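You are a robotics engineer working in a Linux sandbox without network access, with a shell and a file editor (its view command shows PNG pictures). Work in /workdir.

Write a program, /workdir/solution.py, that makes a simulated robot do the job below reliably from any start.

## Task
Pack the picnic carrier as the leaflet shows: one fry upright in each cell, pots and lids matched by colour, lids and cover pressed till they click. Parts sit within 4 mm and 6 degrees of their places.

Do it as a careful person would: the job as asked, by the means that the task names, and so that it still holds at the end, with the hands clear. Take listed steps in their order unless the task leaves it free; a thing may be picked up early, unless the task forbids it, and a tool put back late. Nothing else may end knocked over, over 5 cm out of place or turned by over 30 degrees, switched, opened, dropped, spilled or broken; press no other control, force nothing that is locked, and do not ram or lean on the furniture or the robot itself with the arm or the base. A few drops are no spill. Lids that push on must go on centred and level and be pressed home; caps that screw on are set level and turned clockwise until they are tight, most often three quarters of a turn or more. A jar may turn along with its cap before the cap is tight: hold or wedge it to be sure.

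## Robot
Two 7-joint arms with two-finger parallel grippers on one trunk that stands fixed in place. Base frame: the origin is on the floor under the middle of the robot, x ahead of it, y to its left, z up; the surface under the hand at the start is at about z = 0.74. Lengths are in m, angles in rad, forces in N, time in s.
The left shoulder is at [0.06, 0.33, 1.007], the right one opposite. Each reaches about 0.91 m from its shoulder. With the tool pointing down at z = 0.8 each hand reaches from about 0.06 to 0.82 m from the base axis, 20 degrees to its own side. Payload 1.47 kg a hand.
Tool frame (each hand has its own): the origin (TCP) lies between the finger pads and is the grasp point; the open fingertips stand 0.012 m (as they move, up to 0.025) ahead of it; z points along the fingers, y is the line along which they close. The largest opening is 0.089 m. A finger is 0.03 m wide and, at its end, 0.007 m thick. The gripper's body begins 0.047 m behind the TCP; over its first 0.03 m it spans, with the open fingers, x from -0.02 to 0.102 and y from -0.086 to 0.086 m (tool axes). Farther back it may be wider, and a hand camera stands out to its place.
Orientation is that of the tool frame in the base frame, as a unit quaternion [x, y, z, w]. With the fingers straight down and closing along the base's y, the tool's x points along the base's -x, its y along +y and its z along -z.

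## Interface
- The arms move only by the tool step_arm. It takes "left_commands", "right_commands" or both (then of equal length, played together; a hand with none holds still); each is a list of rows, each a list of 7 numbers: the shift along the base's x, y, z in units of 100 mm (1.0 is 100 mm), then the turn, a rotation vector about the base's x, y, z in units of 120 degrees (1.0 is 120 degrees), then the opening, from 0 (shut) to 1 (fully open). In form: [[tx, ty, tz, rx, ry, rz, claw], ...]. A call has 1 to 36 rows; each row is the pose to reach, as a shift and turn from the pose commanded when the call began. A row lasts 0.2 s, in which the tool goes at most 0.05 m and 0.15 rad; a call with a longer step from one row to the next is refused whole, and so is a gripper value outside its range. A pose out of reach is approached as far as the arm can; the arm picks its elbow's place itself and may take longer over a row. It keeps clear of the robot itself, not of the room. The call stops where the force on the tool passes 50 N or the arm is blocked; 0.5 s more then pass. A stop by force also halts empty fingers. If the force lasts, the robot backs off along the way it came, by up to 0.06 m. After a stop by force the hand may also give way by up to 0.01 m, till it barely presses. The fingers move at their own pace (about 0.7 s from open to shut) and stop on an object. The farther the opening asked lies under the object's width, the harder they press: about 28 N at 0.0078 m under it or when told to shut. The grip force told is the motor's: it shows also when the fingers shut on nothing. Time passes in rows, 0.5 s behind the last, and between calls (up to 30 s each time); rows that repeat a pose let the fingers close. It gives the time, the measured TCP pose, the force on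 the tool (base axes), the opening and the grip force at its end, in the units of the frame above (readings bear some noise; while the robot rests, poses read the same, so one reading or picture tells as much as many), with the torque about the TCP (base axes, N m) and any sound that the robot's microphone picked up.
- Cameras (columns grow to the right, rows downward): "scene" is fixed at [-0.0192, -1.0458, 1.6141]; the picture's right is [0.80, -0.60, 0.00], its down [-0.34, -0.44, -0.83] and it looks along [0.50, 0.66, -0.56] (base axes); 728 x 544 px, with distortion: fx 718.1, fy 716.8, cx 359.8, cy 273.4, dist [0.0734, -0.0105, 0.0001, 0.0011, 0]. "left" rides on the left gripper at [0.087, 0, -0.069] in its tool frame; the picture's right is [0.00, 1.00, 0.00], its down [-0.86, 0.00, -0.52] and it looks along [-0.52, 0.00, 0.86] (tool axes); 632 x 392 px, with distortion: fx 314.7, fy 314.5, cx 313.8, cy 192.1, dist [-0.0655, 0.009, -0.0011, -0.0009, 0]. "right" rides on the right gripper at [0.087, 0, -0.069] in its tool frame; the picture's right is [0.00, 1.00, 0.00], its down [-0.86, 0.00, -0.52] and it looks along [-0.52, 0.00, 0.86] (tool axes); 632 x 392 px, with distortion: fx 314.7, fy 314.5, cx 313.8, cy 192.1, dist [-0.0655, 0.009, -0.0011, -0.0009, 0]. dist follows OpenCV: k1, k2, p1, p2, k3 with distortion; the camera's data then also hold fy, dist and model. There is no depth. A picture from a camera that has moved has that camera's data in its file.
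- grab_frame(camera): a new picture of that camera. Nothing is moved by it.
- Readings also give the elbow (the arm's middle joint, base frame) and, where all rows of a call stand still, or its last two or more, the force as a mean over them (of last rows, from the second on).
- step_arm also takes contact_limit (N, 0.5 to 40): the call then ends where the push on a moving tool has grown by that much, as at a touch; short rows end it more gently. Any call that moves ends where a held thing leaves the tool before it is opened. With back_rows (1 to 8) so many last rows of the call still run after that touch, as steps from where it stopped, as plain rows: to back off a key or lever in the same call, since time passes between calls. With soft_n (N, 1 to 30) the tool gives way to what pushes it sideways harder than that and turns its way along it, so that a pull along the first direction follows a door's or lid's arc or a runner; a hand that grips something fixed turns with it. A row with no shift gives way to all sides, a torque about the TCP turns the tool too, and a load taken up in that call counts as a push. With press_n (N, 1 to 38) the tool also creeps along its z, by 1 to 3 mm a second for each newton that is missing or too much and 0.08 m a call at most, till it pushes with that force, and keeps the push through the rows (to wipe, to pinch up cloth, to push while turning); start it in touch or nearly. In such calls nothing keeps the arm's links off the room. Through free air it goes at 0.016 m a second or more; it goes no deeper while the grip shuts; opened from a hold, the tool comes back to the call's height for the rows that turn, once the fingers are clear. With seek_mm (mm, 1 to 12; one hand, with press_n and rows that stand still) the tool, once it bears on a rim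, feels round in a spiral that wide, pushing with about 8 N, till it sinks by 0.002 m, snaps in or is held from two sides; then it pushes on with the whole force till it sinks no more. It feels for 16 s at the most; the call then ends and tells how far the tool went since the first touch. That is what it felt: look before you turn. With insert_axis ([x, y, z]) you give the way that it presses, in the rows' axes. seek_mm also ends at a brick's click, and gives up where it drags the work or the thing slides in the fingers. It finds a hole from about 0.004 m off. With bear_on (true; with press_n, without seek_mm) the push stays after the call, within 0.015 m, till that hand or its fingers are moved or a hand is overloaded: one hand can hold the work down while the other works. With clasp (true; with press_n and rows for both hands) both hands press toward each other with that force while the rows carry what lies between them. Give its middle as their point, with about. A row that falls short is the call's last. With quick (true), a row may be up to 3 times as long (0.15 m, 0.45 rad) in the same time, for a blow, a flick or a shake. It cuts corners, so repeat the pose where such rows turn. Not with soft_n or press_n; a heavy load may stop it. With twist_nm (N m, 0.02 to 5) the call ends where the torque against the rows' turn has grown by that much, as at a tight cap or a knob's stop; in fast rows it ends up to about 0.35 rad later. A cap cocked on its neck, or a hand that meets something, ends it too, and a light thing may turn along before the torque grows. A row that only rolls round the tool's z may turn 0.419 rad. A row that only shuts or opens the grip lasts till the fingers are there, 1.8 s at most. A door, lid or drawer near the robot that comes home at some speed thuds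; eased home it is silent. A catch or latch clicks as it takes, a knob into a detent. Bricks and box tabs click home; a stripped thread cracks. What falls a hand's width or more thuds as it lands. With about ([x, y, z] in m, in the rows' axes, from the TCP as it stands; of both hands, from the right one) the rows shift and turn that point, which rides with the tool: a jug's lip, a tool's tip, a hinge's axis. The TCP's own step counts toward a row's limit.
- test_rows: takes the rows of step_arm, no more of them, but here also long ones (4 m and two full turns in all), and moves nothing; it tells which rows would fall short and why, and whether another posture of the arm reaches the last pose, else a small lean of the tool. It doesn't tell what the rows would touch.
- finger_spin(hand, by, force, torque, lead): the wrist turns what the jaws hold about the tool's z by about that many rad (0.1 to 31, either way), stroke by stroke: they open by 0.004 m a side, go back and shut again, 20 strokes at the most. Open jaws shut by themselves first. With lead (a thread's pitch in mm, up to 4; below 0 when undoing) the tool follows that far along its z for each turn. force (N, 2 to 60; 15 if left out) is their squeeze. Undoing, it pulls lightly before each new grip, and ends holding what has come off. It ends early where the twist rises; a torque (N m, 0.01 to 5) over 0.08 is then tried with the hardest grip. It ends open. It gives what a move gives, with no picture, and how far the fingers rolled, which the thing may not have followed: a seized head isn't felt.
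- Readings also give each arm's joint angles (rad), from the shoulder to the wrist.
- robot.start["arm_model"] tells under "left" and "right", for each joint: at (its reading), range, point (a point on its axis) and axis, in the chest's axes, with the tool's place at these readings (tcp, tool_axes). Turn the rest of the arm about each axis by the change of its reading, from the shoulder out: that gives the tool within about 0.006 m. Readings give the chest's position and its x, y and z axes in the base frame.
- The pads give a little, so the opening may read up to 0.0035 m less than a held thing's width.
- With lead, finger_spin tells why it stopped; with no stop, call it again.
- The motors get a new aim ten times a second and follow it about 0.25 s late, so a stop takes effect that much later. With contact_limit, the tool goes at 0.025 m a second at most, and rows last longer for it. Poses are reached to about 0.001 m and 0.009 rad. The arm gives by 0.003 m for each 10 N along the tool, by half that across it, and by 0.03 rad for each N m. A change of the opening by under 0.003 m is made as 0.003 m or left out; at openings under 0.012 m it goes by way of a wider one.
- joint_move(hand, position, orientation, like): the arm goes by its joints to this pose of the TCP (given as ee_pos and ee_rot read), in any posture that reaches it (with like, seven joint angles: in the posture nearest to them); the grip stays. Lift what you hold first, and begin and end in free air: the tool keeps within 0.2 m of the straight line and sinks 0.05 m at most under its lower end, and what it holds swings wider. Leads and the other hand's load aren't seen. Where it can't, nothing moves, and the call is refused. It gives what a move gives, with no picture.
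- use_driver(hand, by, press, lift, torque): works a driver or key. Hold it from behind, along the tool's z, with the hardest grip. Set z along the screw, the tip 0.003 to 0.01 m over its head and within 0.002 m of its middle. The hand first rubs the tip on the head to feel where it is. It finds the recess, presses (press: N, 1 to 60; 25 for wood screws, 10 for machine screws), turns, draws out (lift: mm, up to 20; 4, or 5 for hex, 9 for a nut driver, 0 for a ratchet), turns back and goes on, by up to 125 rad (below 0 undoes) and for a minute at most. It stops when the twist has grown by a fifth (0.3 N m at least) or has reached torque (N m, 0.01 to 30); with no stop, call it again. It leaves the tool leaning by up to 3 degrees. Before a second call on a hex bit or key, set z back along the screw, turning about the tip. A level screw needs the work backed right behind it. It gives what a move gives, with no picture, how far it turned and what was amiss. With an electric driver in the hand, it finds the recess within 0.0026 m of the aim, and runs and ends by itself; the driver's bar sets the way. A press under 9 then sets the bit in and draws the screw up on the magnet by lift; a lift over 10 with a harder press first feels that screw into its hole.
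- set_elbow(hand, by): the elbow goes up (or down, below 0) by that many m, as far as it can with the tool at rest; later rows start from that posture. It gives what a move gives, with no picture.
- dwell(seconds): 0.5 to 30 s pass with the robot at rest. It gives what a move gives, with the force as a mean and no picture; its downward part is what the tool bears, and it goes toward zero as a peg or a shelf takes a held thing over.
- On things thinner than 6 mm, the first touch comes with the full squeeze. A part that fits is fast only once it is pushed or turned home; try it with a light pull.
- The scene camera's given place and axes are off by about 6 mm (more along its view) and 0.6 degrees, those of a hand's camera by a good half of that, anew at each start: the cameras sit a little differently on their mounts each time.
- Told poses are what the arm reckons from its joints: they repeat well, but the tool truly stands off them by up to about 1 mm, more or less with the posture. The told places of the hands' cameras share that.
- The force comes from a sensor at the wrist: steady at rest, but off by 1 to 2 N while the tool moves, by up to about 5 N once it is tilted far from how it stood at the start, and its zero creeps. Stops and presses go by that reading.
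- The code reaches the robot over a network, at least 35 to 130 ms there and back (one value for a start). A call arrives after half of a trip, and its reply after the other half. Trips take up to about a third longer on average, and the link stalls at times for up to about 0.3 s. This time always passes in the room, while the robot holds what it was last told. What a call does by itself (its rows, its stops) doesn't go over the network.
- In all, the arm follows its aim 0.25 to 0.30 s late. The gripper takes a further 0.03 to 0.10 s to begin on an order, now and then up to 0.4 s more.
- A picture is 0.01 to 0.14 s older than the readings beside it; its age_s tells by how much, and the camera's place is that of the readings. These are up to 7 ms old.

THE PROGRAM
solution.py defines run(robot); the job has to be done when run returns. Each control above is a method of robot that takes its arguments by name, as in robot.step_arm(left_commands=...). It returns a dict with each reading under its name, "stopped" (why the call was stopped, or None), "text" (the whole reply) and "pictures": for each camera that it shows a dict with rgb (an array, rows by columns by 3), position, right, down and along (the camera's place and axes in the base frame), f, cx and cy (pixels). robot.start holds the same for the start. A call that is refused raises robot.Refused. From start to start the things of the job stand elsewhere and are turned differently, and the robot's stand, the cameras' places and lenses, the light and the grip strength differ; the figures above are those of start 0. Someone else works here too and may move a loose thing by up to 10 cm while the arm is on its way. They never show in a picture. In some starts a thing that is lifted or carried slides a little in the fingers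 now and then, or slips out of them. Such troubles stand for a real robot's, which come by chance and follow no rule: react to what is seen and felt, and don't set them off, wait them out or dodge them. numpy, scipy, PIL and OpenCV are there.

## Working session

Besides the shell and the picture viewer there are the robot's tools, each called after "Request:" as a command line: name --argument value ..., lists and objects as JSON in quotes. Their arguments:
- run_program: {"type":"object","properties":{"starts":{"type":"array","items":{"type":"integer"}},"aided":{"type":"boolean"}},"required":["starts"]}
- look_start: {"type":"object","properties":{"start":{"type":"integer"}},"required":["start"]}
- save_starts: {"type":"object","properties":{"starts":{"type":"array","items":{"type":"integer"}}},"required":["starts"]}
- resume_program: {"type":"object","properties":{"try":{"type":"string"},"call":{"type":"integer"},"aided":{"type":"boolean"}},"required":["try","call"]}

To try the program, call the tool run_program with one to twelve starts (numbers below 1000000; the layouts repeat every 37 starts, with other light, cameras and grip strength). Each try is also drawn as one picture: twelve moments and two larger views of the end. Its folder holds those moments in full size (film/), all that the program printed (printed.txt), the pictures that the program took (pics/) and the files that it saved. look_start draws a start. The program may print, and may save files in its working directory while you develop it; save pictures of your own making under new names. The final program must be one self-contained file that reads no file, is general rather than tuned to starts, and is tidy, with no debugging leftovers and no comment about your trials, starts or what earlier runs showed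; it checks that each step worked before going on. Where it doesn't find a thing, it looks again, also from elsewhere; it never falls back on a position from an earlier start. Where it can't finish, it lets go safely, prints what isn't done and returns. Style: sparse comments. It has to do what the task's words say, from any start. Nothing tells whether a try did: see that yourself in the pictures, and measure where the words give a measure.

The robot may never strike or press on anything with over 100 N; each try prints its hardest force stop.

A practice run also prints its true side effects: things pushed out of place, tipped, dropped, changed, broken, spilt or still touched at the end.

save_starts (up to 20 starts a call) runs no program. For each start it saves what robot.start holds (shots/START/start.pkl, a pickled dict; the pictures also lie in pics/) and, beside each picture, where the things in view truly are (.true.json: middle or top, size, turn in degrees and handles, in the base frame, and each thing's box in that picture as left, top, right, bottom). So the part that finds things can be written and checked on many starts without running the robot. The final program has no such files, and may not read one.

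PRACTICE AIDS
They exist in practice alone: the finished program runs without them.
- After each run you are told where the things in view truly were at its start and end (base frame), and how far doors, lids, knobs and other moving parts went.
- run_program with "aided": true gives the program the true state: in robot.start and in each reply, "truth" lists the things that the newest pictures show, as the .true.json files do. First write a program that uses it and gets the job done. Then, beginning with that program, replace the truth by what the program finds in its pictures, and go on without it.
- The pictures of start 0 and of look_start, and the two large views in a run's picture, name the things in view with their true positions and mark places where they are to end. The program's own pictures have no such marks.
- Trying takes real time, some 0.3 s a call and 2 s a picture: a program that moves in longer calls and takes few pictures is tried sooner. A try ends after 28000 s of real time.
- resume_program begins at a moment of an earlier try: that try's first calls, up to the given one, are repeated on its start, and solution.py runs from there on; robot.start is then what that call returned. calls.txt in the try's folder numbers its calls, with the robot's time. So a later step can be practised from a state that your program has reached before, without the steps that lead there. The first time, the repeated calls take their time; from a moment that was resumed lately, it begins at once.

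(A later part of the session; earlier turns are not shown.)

```bash
cd /workdir && wc -l src/*.py dev/*.py && cat src/10_geometry.py
```

```text
   265 src/10_geometry.py
   369 src/20_vision.py
   138 src/30_arm.py
   180 src/40_plan.py
   168 src/50_scene.py
   391 src/60_job.py
    74 dev/arm1.py
     5 dev/build.py
    25 dev/cam.py
    98 dev/collect.py
    14 dev/data.py
    84 dev/exp_common.py
   120 dev/geo.py
    83 dev/hooks.py
    55 dev/lib0.py
    31 dev/m_base.py
    19 dev/m_grip.py
    20 dev/m_holder.py
     5 dev/m_leftbase.py
    41 dev/m_rest.py
    22 dev/m_rest2.py
    43 dev/m_rest3.py
    31 dev/m_rest4.py
    14 dev/montage.py
    31 dev/off.py
     4 dev/showpk.py
    29 dev/sift_ba.py
     7 dev/truth.py
  2366 total
"""Pack the picnic carrier. Lengths are in mm; poses are 4x4 matrices in the robot's base frame."""
from collections import namedtuple
from functools import cache
from itertools import combinations, product

import cv2
import numpy as np
from numpy.linalg import inv, norm
from scipy.ndimage import gaussian_filter1d, maximum_filter1d
from scipy.spatial.transform import Rotation

TABLE = 740.5
SPAN = 88.9


class Trouble(Exception):
    """A step did not work out."""


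# ---------------------------------------------------------------- geometry

def rot(vector):
    return Rotation.from_rotvec(vector).as_matrix()


def rotvec(R):
    return Rotation.from_matrix(R[:3, :3]).as_rotvec()


def pose(x=0.0, y=0.0, z=0.0, yaw=0.0, pitch=0.0, roll=0.0):
    T = np.eye(4)
    T[:3, :3] = Rotation.from_euler("ZYX", [yaw, pitch, roll], degrees=True).as_matrix()
    T[:3, 3] = x, y, z
    return T


def apply(T, points):
    return np.asarray(points, float) @ T[:3, :3].T + T[:3, 3]


def shifted(T, x=0.0, y=0.0, z=0.0):
    T = T.copy()
    T[:3, 3] += x, y, z
    return T


def twisted(T, twist, about):
    """T shifted by twist[:3] and turned by twist[3:] about a point."""
    M = np.eye(4)
    M[:3, :3] = rot(twist[3:])
    M[:3, 3] = about + twist[:3] - M[:3, :3] @ about
    return M @ T


def angle(a, b):
    return np.degrees(np.arccos(np.clip(a @ b, -1, 1)))


def block(hx, hy, z0, z1, x=0.0, y=0.0, r=0.0):
    return x, y, hx, hy, z0, z1, r


def drum(r, z0, z1, x=0.0, y=0.0):
    return block(r, r, z0, z1, x, y, r)


def frame(hx, hy, wall, z0, z1):
    w = wall / 2
    return [b for s in (-1, 1) for b in (block(w, hy, z0, z1, x=s * (hx - w)), block(hx, w, z0, z1, y=s * (hy - w)))]


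def outline(hx, hy, z, x=0.0, y=0.0, r=0.0):
    """Closed polyline of a level rectangle with rounded corners."""
    arc = np.linspace(0, np.pi / 2, 1 if r == 0 else 4 if r < 12 else 11)
    points = [(x + sx * (hx - r) + r * np.cos(a), y + sy * (hy - r) + r * np.sin(a), z)
              for k, (sx, sy) in enumerate(((1, 1), (-1, 1), (-1, -1), (1, -1))) for a in arc + k * np.pi / 2]
    return np.array(points + points[:1])


def circle(r, z, x=0.0, y=0.0):
    return outline(r, r, z, x, y, r)


def posts(hx, hy, z0, z1):
    return [np.array([(x, y, z0), (x, y, z1)]) for x in (-hx, hx) for y in (-hy, hy)]


def lathe(*profile):
    return np.vstack([circle(r, z) for r, z in profile])


def pillow(hx, hy, z0, z1, r):
    """Vertices of a box with rounded edges."""
    steps = [(r * (1 - np.sin(a)), r * (1 - np.cos(a))) for a in (0.15, 0.8, np.pi / 2)]
    return np.vstack([outline(hx - i, hy - i, z, r=r - i) for i, d in steps for z in (z0 + d, z1 - d)])


def pieces(line, step):
    """Middles and directions of the short pieces of a polyline."""
    out = []
    for a, b in zip(line[:-1], line[1:]):
        length = norm(b - a)
        if length > 0.01:
            n = int(length / step) + 1
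            out += [[*(a + (b - a) * (k + 0.5) / n), *((b - a) / length)] for k in range(n)]
    return np.array(out)


def lattice(xs, ys, zs):
    return np.array(list(product(xs, ys, zs)), float)


SIDES = np.array([(np.cos(a), np.sin(a), 0) for a in np.arange(16) * np.pi / 8 + 1e-6])
PLANES = np.vstack([SIDES, (1e-6, 0, 1), (1e-6, 0, -1)])


class Shape:
    """A rigid thing: its solids, the edges that show, and where it has which colour."""

    def __init__(self, solids, paint, lines=(), hull=None, clear=(), rests=((0, 0),), spin=180, ends=False, step=5.0):
        self.solids = [*solids, *clear]
        self.colour = next(iter(paint))
        self.paint, self.hull, self.spin, self.ends, self.step = paint, hull, spin, ends, step
        self.rests = [pose(pitch=pitch, roll=roll) for pitch, roll in rests]
        self.prisms = [np.vstack([outline(hx, hy, z, x, y, r) for z in (z0, z1)]) for x, y, hx, hy, z0, z1, r in self.solids]
        self.corners = np.vstack(self.prisms)
        self.centre = (self.corners.max(0) + self.corners.min(0)) / 2
        self.half = self.corners.max(0) - self.centre
        self.radius = norm(self.corners - self.centre, axis=1).max()
        self.bounds = np.array([(p @ PLANES.T).max(0) - 0.35 - 0.02 * solid[6] for p, solid in zip(self.prisms, self.solids)])
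        self.opaque = len(solids)
        lines = [line if isinstance(line, tuple) else (line, self.colour) for line in lines]
        marks = [(pieces(np.array(line, float), max(3.0, self.radius / 16)), colour) for line, colour in lines]
        self.lines = np.vstack([np.zeros((0, 6))] + [m for m, _ in marks])
        self.line_colours = np.array([colour for m, colour in marks for _ in m], "U8")
        self.twins = [pose(yaw=a) for a in range(0, 360, spin or 15)]
        self.twins += [twisted(T, np.array([0, 0, 0, np.pi, 0, 0]), self.centre) for T in self.twins if ends]

    def hides(self, T, points, eye, clear=False):
        """Which points the shape at T hides from the eye, counting its clear parts or not."""
        out = np.zeros(len(points), bool)
        back = inv(T)
        start, ray = apply(back, points), apply(back, eye) - apply(back, points)
        ray /= norm(ray, axis=1)[:, None]
        along = np.maximum(((self.centre - start) * ray).sum(1), 0)
        near = norm(start + ray * along[:, None] - self.centre, axis=1) < self.radius
        rate = (ray[near] @ PLANES.T)[:, None]
        t = (self.bounds[:None if clear else self.opaque] - (start[near] @ PLANES.T)[:, None]) / rate
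        enter, leave = np.where(rate < 0, t, 0.3).max(2), np.where(rate > 0, t, 1e9).min(2)
        out[near] = (enter < leave).any(1)
        return out

    def holds(self, T, points):
        """Which points lie inside the shape at T."""
        return ((apply(inv(T), points) @ PLANES.T)[:, None] < self.bounds).all(2).any(1)

    def resting(self, T, floor):
        return shifted(T, z=floor - apply(T, self.corners)[:, 2].min())

    def chunks(self, T):
        """Convex clouds that make up the shape at T, cut short where it slopes."""
        for prism, solid in zip(self.prisms, self.solids):
            count = 1 + int((solid[5] - solid[4]) / 8 * (0.08 < abs(T[2, 2]) < 0.995))
            low, high = np.split(prism, 2)
            for k in range(count):
                yield apply(T, np.vstack([low + (high - low) * (k + i) / count for i in (0, 1)]))


RINGS = {"white": -55, "purple": 0, "yellow": 55}
LYING = ((0, 0), (0, 90), (0, 180))


def base_shape():
    rings = [(x, 37) for x in RINGS.values()]
    solids = [block(89.8, 70.8, 0, 6), *frame(91, 72, 8, 4, 15.8), *frame(84.3, 65.3, 2, 6, 28),
              block(82, 1.4, 6, 25.5, y=9.6), block(1.4, 36, 6, 25.5, 23.6, -27), block(29, 1.4, 6, 25.5, 53, -16.5),
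              drum(22, 6, 24, 53.6, -40.6), *(drum(25.6, 6, 22, x, y) for x, y in rings)]
    lines = [outline(89.9, 70.9, 0), outline(91, 72, 15.8), outline(82.3, 63.3, 28), circle(22, 24, 53.6, -40.6),
             *((circle(25.6, 22, x, 37), colour) for colour, x in RINGS.items())]
    for s in (-1.4, 1.4):
        lines += [[(-82, 9.6 + s, 25.5), (82, 9.6 + s, 25.5)], [(23.6 + s, -63, 25.5), (23.6 + s, 8, 25.5)],
                  [(26, -16.5 + s, 25.5), (82, -16.5 + s, 25.5)]]
    paint = {"teal": pieces(outline(84, 65, 16), 16)[:, :3]}
    paint.update({colour: circle(23.5, 21, x, 37)[:-1:4] for colour, x in RINGS.items() if colour != "white"})
    return Shape(solids, paint, lines, spin=360, step=9)


def pot_shape(colour):
    profile = (19, 0), (19.8, 2), (21.3, 33), (21.9, 39), (21, 42)
    return Shape([drum(19.5, 0, 20), drum(21.4, 20, 41.5)], {colour: lathe((19.5, 41), (19.5, 40), (17, 24), (16, 8))[::7]},
                 [circle(18.4, 42)], lathe(*profile), rests=LYING, spin=0)


def lid_shape(colour):
    profile = (25.3, 0.5), (25.3, 10.5), (24.4, 12)
    return Shape([drum(25.3, 0, 11.6)], {colour: lathe((22, 11), (12, 11))[::5]}, [circle(24.4, 12)], lathe(*profile),
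                 rests=((0, 0), (0, 180), (0, 90)), spin=0)


def divider_shape(half, slots, mouth):
    lines = [[(x + s, y, mouth), (x + s, y, 25)] for x in slots for s in (-1.7, 1.7) for y in (-1.5, 1.5)]
    lines += [[(-half, y, 50), (half, y, 50)] for y in (-1.5, 1.5)]
    lines += 3 * [[(x, -1.5, z), (x, 1.5, z)] for x in (-half, half) for z in (0, 50)]
    return Shape([block(half, 1.5, 0, 50)], {"white": lattice(np.linspace(4 - half, half - 4, 6), [0], [5, 18, 32, 46])},
                 lines, lattice([-half, half], [-1.5, 1.5], [0, 50]), rests=((0, 90),), step=4)


BASE = base_shape()
POTS = {colour: pot_shape(colour) for colour in RINGS}
LIDS = {colour: lid_shape(colour) for colour in RINGS}
LONG = divider_shape(47.5, (-16.5, 16.5), 48)
SHORT = divider_shape(31, (0,), 2)
SHAKER = Shape([drum(17, 0, 66)], {"green": lathe((14, 62), (7, 65))[::6], "beige": lathe((12, 12))[::6]},
               [circle(17, 52)], lathe((16.5, 0), (17, 1), (17, 64.5), (16, 66)), rests=LYING, spin=0, step=4)
ICE = Shape([block(27, 10, 0, 62, r=4)], {"blue": lattice([-23, 0, 23], [-7, 7], [5, 31, 58])},
            hull=pillow(27, 10, 0, 62, 4), rests=((0, 0), (0, 90), (90, 0)), ends=True, step=4)
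HOLDER = Shape([block(50, 33.5, 0, 3), *frame(51, 34.5, 2.6, 1, 50)],
               {"red": lattice([-47, -16, 16, 47], [-31, 31], [5, 46])},
               [outline(51, 34.5, 50), outline(48.8, 32.3, 50), outline(50.6, 34.1, 1), *posts(51, 34.5, 4, 50)],
               rests=((0, 0), (0, 90), (90, 0), (0, 180)), step=6)
FRY = Shape([block(10.2, 9.6, 0, 76, r=3)], {"gold": lattice([-6, 6], [-6, 6], [5, 27, 49, 71])},
            hull=pillow(10.2, 9.6, 0, 76, 3), rests=((0, 90), (0, 0)), spin=90, ends=True, step=4)
COVER = Shape([block(38.4, 7.5, 82, 104.5, r=2), *frame(89.1, 70.1, 3.1, 0, 11.5)],
              {"teal": np.vstack([lattice(np.linspace(-33, 33, 8), [-4, 4], [97]), pieces(outline(88, 69, 6), 30)[:, :3]])},
              [outline(hx, hx - 19, z) for hx in (89.1, 86) for z in (0, 11.5)], pillow(38.4, 7.5, 82.5, 104.5, 2.5),
              clear=[block(88.7, 69.7, 0, 81.7)], step=5)
RACK = Shape([block(42, 59, 0, 17.5)], {"wood": lattice([-36, 0, 36], [-53, -25, -12, 12, 25, 53], [15])},
             [outline(42, 59, 17.5), outline(42, 59, 0)], step=6)
TRAY = Shape([block(98, 70, 0, 12), *frame(105, 76, 6, 0, 16)], {"steel": pieces(outline(96, 68, 12), 22)[:, :3]},
             [outline(105, 76, 16, r=16)], step=10)
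LEAFLET = Shape([block(2, 212, -3, 303, x=2)],
                {"white": np.vstack([lattice([0], np.linspace(-200, 200, 12), [10]), lattice([0], [-204, 204], [50, 100, 150])])},
                [[(0, -212, 303), (0, -212, 0), (0, 212, 0), (0, 212, 303)]], rests=((30, 0),), spin=360, step=10)


def tip_depth(opening):
    return np.interp(opening, [0, 22, 49, 70, 89], [24.5, 25, 23, 18.5, 12])


def gripper(opening):
    """Convex pieces of the hand in its tool frame, each between two rectangles (x0, x1, y0, y1, z); fingers first."""
    h, tip = opening / 2, tip_depth(opening)
    y, z = (np.interp(opening, [0, 22, 49, 89], v) for v in ([49, 60, 69, 83], [-38, -43, -50, -70]))
    finger = [((-15, 15, h, h + 6.5, tip), (-15, 15, h, h + 6.5, tip - 12)),
              ((-15, 15, h, h + 12, tip - 12), (-15, 15, h, h + 12, tip - 38)),
              ((-15, 15, h, h + 16, tip - 38), (-11, 11, h * 0.5 + 5, y, min(z, tip - 55)))]
    finger += [tuple((x0, x1, -y1, -y0, z) for x0, x1, y0, y1, z in piece) for piece in finger]
    return finger + [((-11, 11, -y, y, min(z, -47)), (-11, 11, -y, y, z - 22)),
                     ((-24, 30, -51, 51, -47), (-37, 37, -45, 45, -150)),
                     ((-57, -30, -16, 16, -78), (-57, -30, -16, 16, -118)),
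                     ((90, 100, -16, 16, -62), (72, 113, -16, 16, -82)),
                     ((72, 113, -16, 16, -82), (30, 60, -16, 16, -150)),
                     ((-42, 42, -42, 42, -150), (-48, 48, -48, 48, -260))]


def skin(piece, spacing):
    """Points on the surface of a piece of the hand."""
    (a, b), size = np.array(piece, float), np.abs(np.diff(piece[0][:4]))[::2]
    counts = [int(s / spacing) + 2 for s in (*size, abs(a[4] - b[4]))]
    grid = lattice(*(np.linspace(0, 1, n) for n in counts))
    u, v, w = grid[((grid == 0) | (grid == 1)).any(1)].T
    x0, x1, y0, y1, z = (a + (b - a) * w[:, None]).T
    return np.c_[x0 + (x1 - x0) * u, y0 + (y1 - y0) * v, z]
```

```bash
cd /workdir && cat src/20_vision.py
```

```text
# ---------------------------------------------------------------- vision

# hue, its tolerance, least and greatest saturation; all against the table's colour
COLOURS = {"red": (2, 16, 0.35, 9), "wood": (54, 9, 0.24, 0.58), "gold": (65, 11, 0.3, 0.7), "yellow": (77, 9, 0.48, 9),
           "beige": (73, 10, 0.22, 0.52), "green": (139, 16, 0.28, 9), "teal": (187, 16, 0.15, 9),
           "steel": (223, 16, 0.12, 0.44), "blue": (223, 15, 0.44, 9), "purple": (302, 22, 0.2, 9)}
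RANDOM = np.random.default_rng(1)


def ramp(value, low, high):
    return np.clip((value - low) / (high - low), 0, 1)


def camera_pose(picture):
    u, _, v = np.linalg.svd(np.array([picture["right"], picture["down"], picture["along"]], float).T)
    T = pose(*np.array(picture["position"]) * 1000)
    T[:3, :3] = u @ v
    return T


class View:
    """An undistorted picture of a hand's camera."""

    def __init__(self, picture, arm):
        self.arm, self.opening = arm, arm.width
        self.K = np.array([[picture["f"], 0, picture["cx"]], [0, picture["fy"], picture["cy"]], [0, 0, 1]])
        self.size = picture["rgb"].shape[1::-1]
        maps = cv2.initUndistortRectifyMap(self.K, np.array(picture["dist"], float), None, self.K, self.size, cv2.CV_32F)
        self.rgb = cv2.remap(picture["rgb"], *maps, cv2.INTER_CUBIC, borderMode=cv2.BORDER_REPLICATE)
        self.told = camera_pose(picture)
        self.tool = self.told @ inv(arm.camera)
        self.cache = {}

    @property
    def T(self):
        return self.told @ self.arm.mount

    def project(self, points):
        q = apply(inv(self.T), points) @ self.K.T
        return q[..., :2] / np.maximum(q[..., 2:], 1.0)

    def scale(self, point):
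        """Pixels per mm at a point."""
        return self.K[0, 0] / max(apply(inv(self.T), point)[2], 30)

    def lookup(self, image, uv):
        u, v = (np.clip(uv[..., k] + 0.5, 0, self.size[k] - 1).astype(np.int32) for k in (0, 1))
        return image[v, u]

    def sees(self, uv):
        if "free" not in self.cache:
            free = np.zeros(self.size[::-1], np.uint8)
            free[4:-4, 4:-4] = 1
            for piece in gripper(self.opening)[:6]:
                hull = cv2.convexHull(self.project(apply(self.tool, skin(piece, 999))).astype(np.int32))
                cv2.fillConvexPoly(free, hull, 0)
                cv2.polylines(free, [hull], True, 0, 7)
            self.cache["free"] = free > 0
        return self.lookup(self.cache["free"], uv)

    def colour(self, name, blur=0):
        """How well each pixel agrees with a named colour, from 0 to 255."""
        if (name, blur) not in self.cache:
            self.cache[name, blur] = cv2.blur(self.colour(name), (2 * blur + 1,) * 2) if blur else self.classify(name)
        return self.cache[name, blur]

    def classify(self, name):
        if "tone" not in self.cache:
            r, g, b = cv2.split(np.log((cv2.GaussianBlur(self.rgb, (0, 0), 0.8) + np.float32(8)) / (self.arm.grey + 8)))
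            self.cache["tone"] = np.array([*cv2.cartToPolar(r - g, g - b, angleInDegrees=True), (r + g + b) / 3], np.float16)
        saturation, hue, light = self.cache["tone"].astype(np.float32)
        if name == "white":
            match = ramp(saturation, 0.24, 0.12) * ramp(light, -0.25, 0.3)
        elif name == "table":
            match = ramp(saturation, 0.2, 0.12) * ramp(light, -0.75, -0.55)
        else:
            middle, width, low, high = COLOURS[name]
            match = (ramp(abs((hue - middle + 180) % 360 - 180), 1.4 * width, 0.7 * width)
                     * ramp(saturation, 0.7 * low, 1.1 * low) * ramp(saturation, 1.15 * high, 0.9 * high))
        return (match * 255).astype(np.uint8)

    def visible(self, points, things):
        seen = self.sees(self.project(points))
        for shape, T in things:
            if seen.any():
                seen[seen] = ~shape.hides(T, points[seen], self.T[:3, 3])
        return seen

    def edges(self, shape, T, others):
        """Visible edge points of a shape with their picture normals, colours, and whether they bound it."""
        points, along = apply(T, shape.lines[:, :3]), shape.lines[:, 3:] @ T[:3, :3].T
        colours, outer = shape.line_colours, np.zeros(len(points), bool)
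        if shape.hull is not None:
            cloud = apply(T, shape.hull)
            uv = self.project(cloud)
            order = cv2.convexHull(uv.astype(np.float32), returnPoints=False)[:, 0]
            order = np.r_[order, order[0]]
            way = np.r_[0, np.cumsum(norm(np.diff(uv[order], axis=0), axis=1))]
            count = int(np.clip(way[-1] / 4, 24, 110))
            at = (np.arange(count) + 0.5) / count * way[-1]
            rim, ahead = (np.array([np.interp(at + d, way, c) for c in cloud[order].T]).T for d in (0, 0.05))
            points, along = np.vstack([points, rim]), np.vstack([along, (ahead - rim) / norm(ahead - rim + 1e-9, axis=1)[:, None]])
            colours, outer = np.r_[colours, [shape.colour] * count], np.r_[outer, np.ones(count, bool)]
        tangent = self.project(points + 0.1 * along) - self.project(points)
        length = norm(tangent, axis=1)
        seen = self.visible(points, others) & (length > 0.015 * self.scale(T[:3, 3]))
        if (seen & ~outer).any():
            seen[seen & ~outer] = ~shape.hides(T, points[seen & ~outer], self.T[:3, 3])
        normals = tangent[seen, ::-1] * (1, -1) / length[seen, None]
        return points[seen], normals, colours[seen], outer[seen]


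class Trace:
    """The picture's profiles across the edges that a shape at T would show."""

    def __init__(self, view, shape, T, others, reach):
        self.view = view
        self.points, normals, colours, outer = view.edges(shape, T, others)
        self.offsets = np.arange(-2 * reach, 2 * reach + 1) / 2
        self.count = len(self.points)
        if not self.count:
            return
        uv = view.project(self.points)
        line = uv[:, None] + (np.arange(-2 * reach - 4, 2 * reach + 5) / 2)[:, None] * normals[:, None]
        sideways = normals[:, None, ::-1] * (1.5, -1.5)
        soft = view.rgb.astype(np.float32)
        profile = sum(cv2.remap(soft, (line + k * sideways).astype(np.float32), None, cv2.INTER_CUBIC,
                                borderMode=cv2.BORDER_REPLICATE) for k in (-1, 0, 1)) / 3
        self.slope = norm(gaussian_filter1d(profile, 1.4, axis=1, order=1), axis=2)[:, 4:-4] * 2
        contrast = self.slope / (profile.mean(2)[:, 4:-4] + 40)
        match = np.zeros(line.shape[:2])
        for name in set(colours):
            own = colours == name
            names = shape.paint if shape is SHAKER else [name]
            match[own] = np.max([view.lookup(view.colour(n), line[own]) for n in names], 0) / 255
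        inside, outside = match[:, :-8], match[:, 8:]
        tint = np.where(outer[:, None], 0.35 * inside + 0.65 * ramp(inside - outside, 0, 0.4), np.maximum(inside, outside))
        crest = ramp(self.slope / (maximum_filter1d(self.slope, 5, axis=1) + 1e-6), 0.6, 1)
        self.evidence = crest * contrast ** 2 / (contrast ** 2 + 0.04 ** 2) * (0.45 + 0.55 * tint) * view.sees(line[:, 4:-4])
        local = apply(inv(view.T), self.points)
        flat = normals * np.diag(view.K)[:2]
        self.gain = (np.c_[flat, -(flat * local[:, :2]).sum(1) / local[:, 2]] / local[:, 2:]) @ view.T[:3, :3].T

    def jacobian(self, about):
        """Pixels along the normals for each unit of a twist about a point."""
        return np.c_[self.gain, np.cross(self.points - about, self.gain)]

    def peaks(self):
        """Offsets of the likeliest edges and their weights."""
        s = self.slope
        merit = self.evidence[:, 1:-1] * (s[:, 1:-1] >= s[:, :-2]) * (s[:, 1:-1] > s[:, 2:])
        merit = merit * np.sqrt(s[:, 1:-1]) * np.exp(-(self.offsets[1:-1] / self.offsets[-1]) ** 2)
        i, j = np.arange(self.count), merit.argmax(1) + 1
        bend = np.minimum(s[i, j - 1] - 2 * s[i, j] + s[i, j + 1], -1e-6)
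        return self.offsets[j] + 0.25 * (s[i, j - 1] - s[i, j + 1]) / bend, self.evidence[i, j] * (merit.max(1) > 0)

    def support(self):
        middle = len(self.offsets) // 2
        return self.evidence[:, middle - 1:middle + 2].max(1)


def traces(shape, T, views, others, reach):
    centre = apply(T, shape.centre)
    found = [Trace(v, shape, T, others, int(min(45, 2 + reach * v.scale(centre)))) for v in views]
    return [t for t in found if t.count > 5]


def freedom(shift, turn, axes=np.eye(3)):
    """Twists, as columns, that span how far a pose may be off: mm and degrees along the given axes."""
    return np.kron(np.eye(2), axes[:3, :3]) * np.r_[np.broadcast_to(shift, 3), np.radians(np.broadcast_to(turn, 3))]


def sweep(shape, T, views, others, spread):
    """Try many poses within the spread and return the one whose edges the pictures bear out best."""
    centre = apply(T, shape.centre)
    reach = 1.3 * (norm(spread[:3], 2) + 0.7 * shape.radius * norm(spread[3:], 2))
    found = traces(shape, T, views, others, reach)
    best = np.zeros(6)
    rates = [t.jacobian(centre) @ spread for t in found]
    for size in (1, 0.4, 0.15) if found else ():
        tries = np.vstack([best, best + RANDOM.uniform(-size, size, (400, 6))])
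        merit = 0
        for t, rate in zip(found, rates):
            slop = max(size * np.sqrt((rate ** 2).sum(1).mean()) / 3, 0.7)
            smooth = gaussian_filter1d(maximum_filter1d(t.evidence, 2 * int(slop / 2) + 1, axis=1), slop, axis=1)
            index = np.clip((rate @ tries.T - t.offsets[0]) * 2 + 0.5, 0, len(t.offsets) - 1).astype(int)
            merit = merit + np.take_along_axis(smooth, index, 1).sum(0)
        best = tries[np.argmax(merit * (1 - 0.015 * (tries ** 2).sum(1)))]
    return twisted(T, spread @ best, centre)


def solve(rows, offsets, weights, prior):
    """Robust least squares for unknowns in units of their spread, which stand at prior."""
    step = np.zeros(len(prior))
    for scale in (3, 1.5, 0.8, 0.5, 0.5):
        w = weights / (1 + ((offsets - rows @ step) / scale) ** 2)
        step = np.linalg.solve((rows.T * w) @ rows + 4 * np.eye(len(prior)), (rows.T * w) @ offsets - 4 * prior)
    return step


def fit(shape, T, views, others, spread):
    """The pose near T that fits the pictures, and how well it does, from 0 to 1."""
    size = 1.0
    while size > 0.15:
        T = sweep(shape, T, views, others, spread * size)
        size *= 0.4
    moved = np.zeros(6)
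    for _ in range(2):
        centre = apply(T, shape.centre)
        found = traces(shape, T, views, others, 0)
        if not found:
            return T, 0.0
        offsets, weights = np.hstack([t.peaks() for t in found])
        step = solve(np.vstack([t.jacobian(centre) for t in found]) @ spread, offsets, weights, moved)
        T, moved = twisted(T, spread @ step, centre), moved + step
    return T, quality(shape, T, views, others)


def quality(shape, T, views, others):
    found = traces(shape, T, views, others, 0)
    support = np.hstack([[0] * 4] + [t.support() for t in found]).mean()
    agree = []
    for name, points in shape.paint.items():
        points = apply(T, points)
        seen = np.hstack([v.lookup(v.colour(name, 1), v.project(points[v.visible(points, others)])) for v in views])
        if len(seen):
            agree += [seen.mean() / 255] * (2 if name == shape.colour else 1)
    return support * ramp(np.mean(agree or [0]), 0, 0.5)


def hunches(shape, views, others, area, stances, count):
    """Poses in an area (x0, x1, y0, y1) and in the given stances at which the colours suggest the shape."""
    step, pad = shape.step, int(shape.radius / shape.step) + 4
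    xs, ys = (np.arange(area[k] - pad * step, area[k + 1] + pad * step, step) for k in (0, 2))
    grid = np.stack(np.meshgrid(xs, ys, 0, indexing="ij"), -1).reshape(-1, 3)

    @cache
    def layer(name, z):
        points, total, seen = grid + (0, 0, z), 0, 0.1
        for view in views:
            uv = view.project(points)
            sees = view.sees(uv)
            blur = int(np.clip(0.5 * step * view.scale(np.median(points[sees], 0)), 1, 8)) if sees.any() else 1
            match = view.lookup(view.colour(name, blur), uv) * sees / 255
            sees[match > 0.2] = view.visible(points[match > 0.2], others)
            total, seen = total + match * sees, seen + sees
        return (total / seen).astype(np.float32).reshape(len(xs), len(ys))

    def agreement(name, points):
        cells = np.clip(np.round(points[:, :2] / step).astype(int) + pad, 0, 2 * pad)
        return sum(layer(name, round(z / 7) * 7)[i:len(xs) - 2 * pad + i, j:len(ys) - 2 * pad + j]
                   for (i, j), z in zip(cells, points[:, 2])) / len(points)

    found = []
    for stance in stances:
        for T in turns(shape, shifted(stance, *-apply(stance, shape.centre)[:2])):
            score = sum(agreement(name, lit(shape, name, T)) for name in shape.paint) / len(shape.paint)
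            score -= (0.95 if shape.colour == "white" else 0.7) * agreement(shape.colour, surround(shape, T))
            tops = np.argwhere((score == cv2.dilate(score, np.ones((5, 5)))) & (score > 0.08))
            tops = sorted(tops, key=lambda top: -score[tuple(top)])[:2 * count]
            found += [(score[i, j], shifted(T, xs[i + pad], ys[j + pad])) for i, j in tops]
    best = []
    for _, T in sorted(found, key=lambda f: -f[0]):
        if all(apart(shape, T, other) > 3 * step for other in best) and not intrudes(shape, T, others):
            best.append(T)
        if len(best) == count:
            break
    return best


def lit(shape, name, T):
    """Where a shape shows a colour; white is told from the table only on top."""
    points = apply(T, shape.paint[name])
    return points[points[:, 2] >= np.median(points[:, 2]) - 1] if name == "white" and shape is not LEAFLET else points


def intrudes(shape, T, others):
    points, foot = apply(T, shape.paint[shape.colour]), apply(T, shape.centre)
    foot[2] = apply(T, shape.corners)[:, 2].min() + 3
    return any(other.holds(at, points).mean() > 0.15 or other.holds(at, foot[None])[0] for other, at in others)


def surround(shape, T):
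    """Points just beside a shape, where its colour should have ended."""
    if shape is LEAFLET:
        return apply(T, np.vstack([lattice([0], np.linspace(-200, 200, 6), [-18]), lattice([0], [-232, 232], [10, 70, 130])]))
    reach = (shape.half / (abs(SIDES @ T[:3, :3]) + 1e-6)).min(1) + 1.5 * shape.step
    return SIDES * reach[:, None] + (*apply(T, shape.centre)[:2], lit(shape, shape.colour, T)[:, 2].mean())


def turns(shape, stance):
    upright = abs(stance[2, 2]) > 0.99
    if shape is LEAFLET:
        yaws = np.arange(-24, 25, 4)
    elif upright and not shape.spin:
        yaws = [0]
    else:
        full = shape.spin if upright else 180 if shape.ends else 360
        yaws = np.linspace(0, full, int(np.radians(full) * shape.radius / shape.step / 2) + 1, endpoint=False)
    return [pose(yaw=yaw) @ stance for yaw in yaws]


def apart(shape, A, B):
    """Roughly how far the farthest point of a shape lies between two poses that may differ by its symmetry."""
    def turn(k):
        return norm(A[:3, k] - B[:3, k]), norm(A[:3, k] + B[:3, k])

    tilt = min(turn(2)) if shape.ends else turn(2)[0]
    spin = 0 if shape.spin < 180 else min(turn(0)) if shape.spin == 180 else turn(0)[0]
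    return norm(apply(A, shape.centre) - apply(B, shape.centre)) + max(tilt, spin) * shape.radius


def best_views(shape, T, views, count=3):
    def merit(view):
        return view.sees(view.project(apply(T, shape.corners))).mean() ** 2 * view.scale(apply(T, shape.centre)) ** 0.5

    return sorted(views, key=merit, reverse=True)[:count]


def search(shape, views, others, area, stances, loose=False):
    """The pose of a shape in an area that fits the pictures best, and how well it does."""
    def refit(T):
        T, q = fit(shape, T, best_views(shape, T, views), others, spread)
        return T, q * (not intrudes(shape, T, others))

    slop = 1.6 * shape.step
    turn = 1.3 * np.degrees(slop / shape.radius)
    spread = freedom(slop, 1.5 * turn) if loose else freedom((slop, slop, 1), (0, 0, turn))
    found = [(None, 0.0)]
    for T in hunches(shape, views, others, area, stances, (12 if shape.colour == "white" else 4) + 2 * len(stances) - 2):
        found.append(refit(T))
        if found[-1][1] > 0.75 and len(stances) == 1:
            break
    found += [refit(T) for T, q in sorted(found, key=lambda f: -f[1])[:2] if 0.25 < q < 0.75]
    return max(found, key=lambda f: f[1])


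def table_grey(views):
    pixels = np.vstack([v.rgb[:240:4, ::4].reshape(-1, 3) for v in views]).astype(np.float32)
    plain = (pixels.min(1) > 50) & (pixels.max(1) < 1.5 * pixels.min(1)) & (pixels[:, 0] > 0.85 * pixels[:, 2])
    return np.median(pixels[plain], 0)


def calibrate(arm, views, T, others):
    """Find how the camera sits on its mount from several views of the base; returns the base's pose and quality."""
    own = [fit(BASE, T, [v], others, freedom((10, 10, 7), (0, 0, 3)))[0] for v in views]
    spread, play, total = freedom((20, 20, 2), (0.3, 0.3, 5)), freedom(10, 1.2), np.zeros(12)
    for _ in range(4):
        rows, offsets, weights, centre = [], [], [], apply(T, BASE.centre)
        for view, at in zip(views, own):
            for t in traces(BASE, at, [view], others, 0):
                offset, weight = t.peaks()
                common = apply(T @ inv(at), t.points)
                offsets.append(offset - ((common - t.points) * t.gain).sum(1))
                weights.append(weight)
                rows.append(np.c_[t.jacobian(centre) @ spread,
                                  -t.jacobian(view.T[:3, 3]) @ np.kron(np.eye(2), view.T[:3, :3]) @ play])
        if not rows:
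            return T, 0.0
        step = solve(np.vstack(rows), np.hstack(offsets), np.hstack(weights), total)
        total += step
        T = twisted(T, spread @ step[:6], centre)
        arm.mount = twisted(arm.mount, np.kron(np.eye(2), arm.mount[:3, :3]) @ play @ step[6:], arm.mount[:3, 3])
        own = [T] * len(views)
    for view in views:
        view.cache.clear()
    return T, min(quality(BASE, T, [v], others) for v in views)
```

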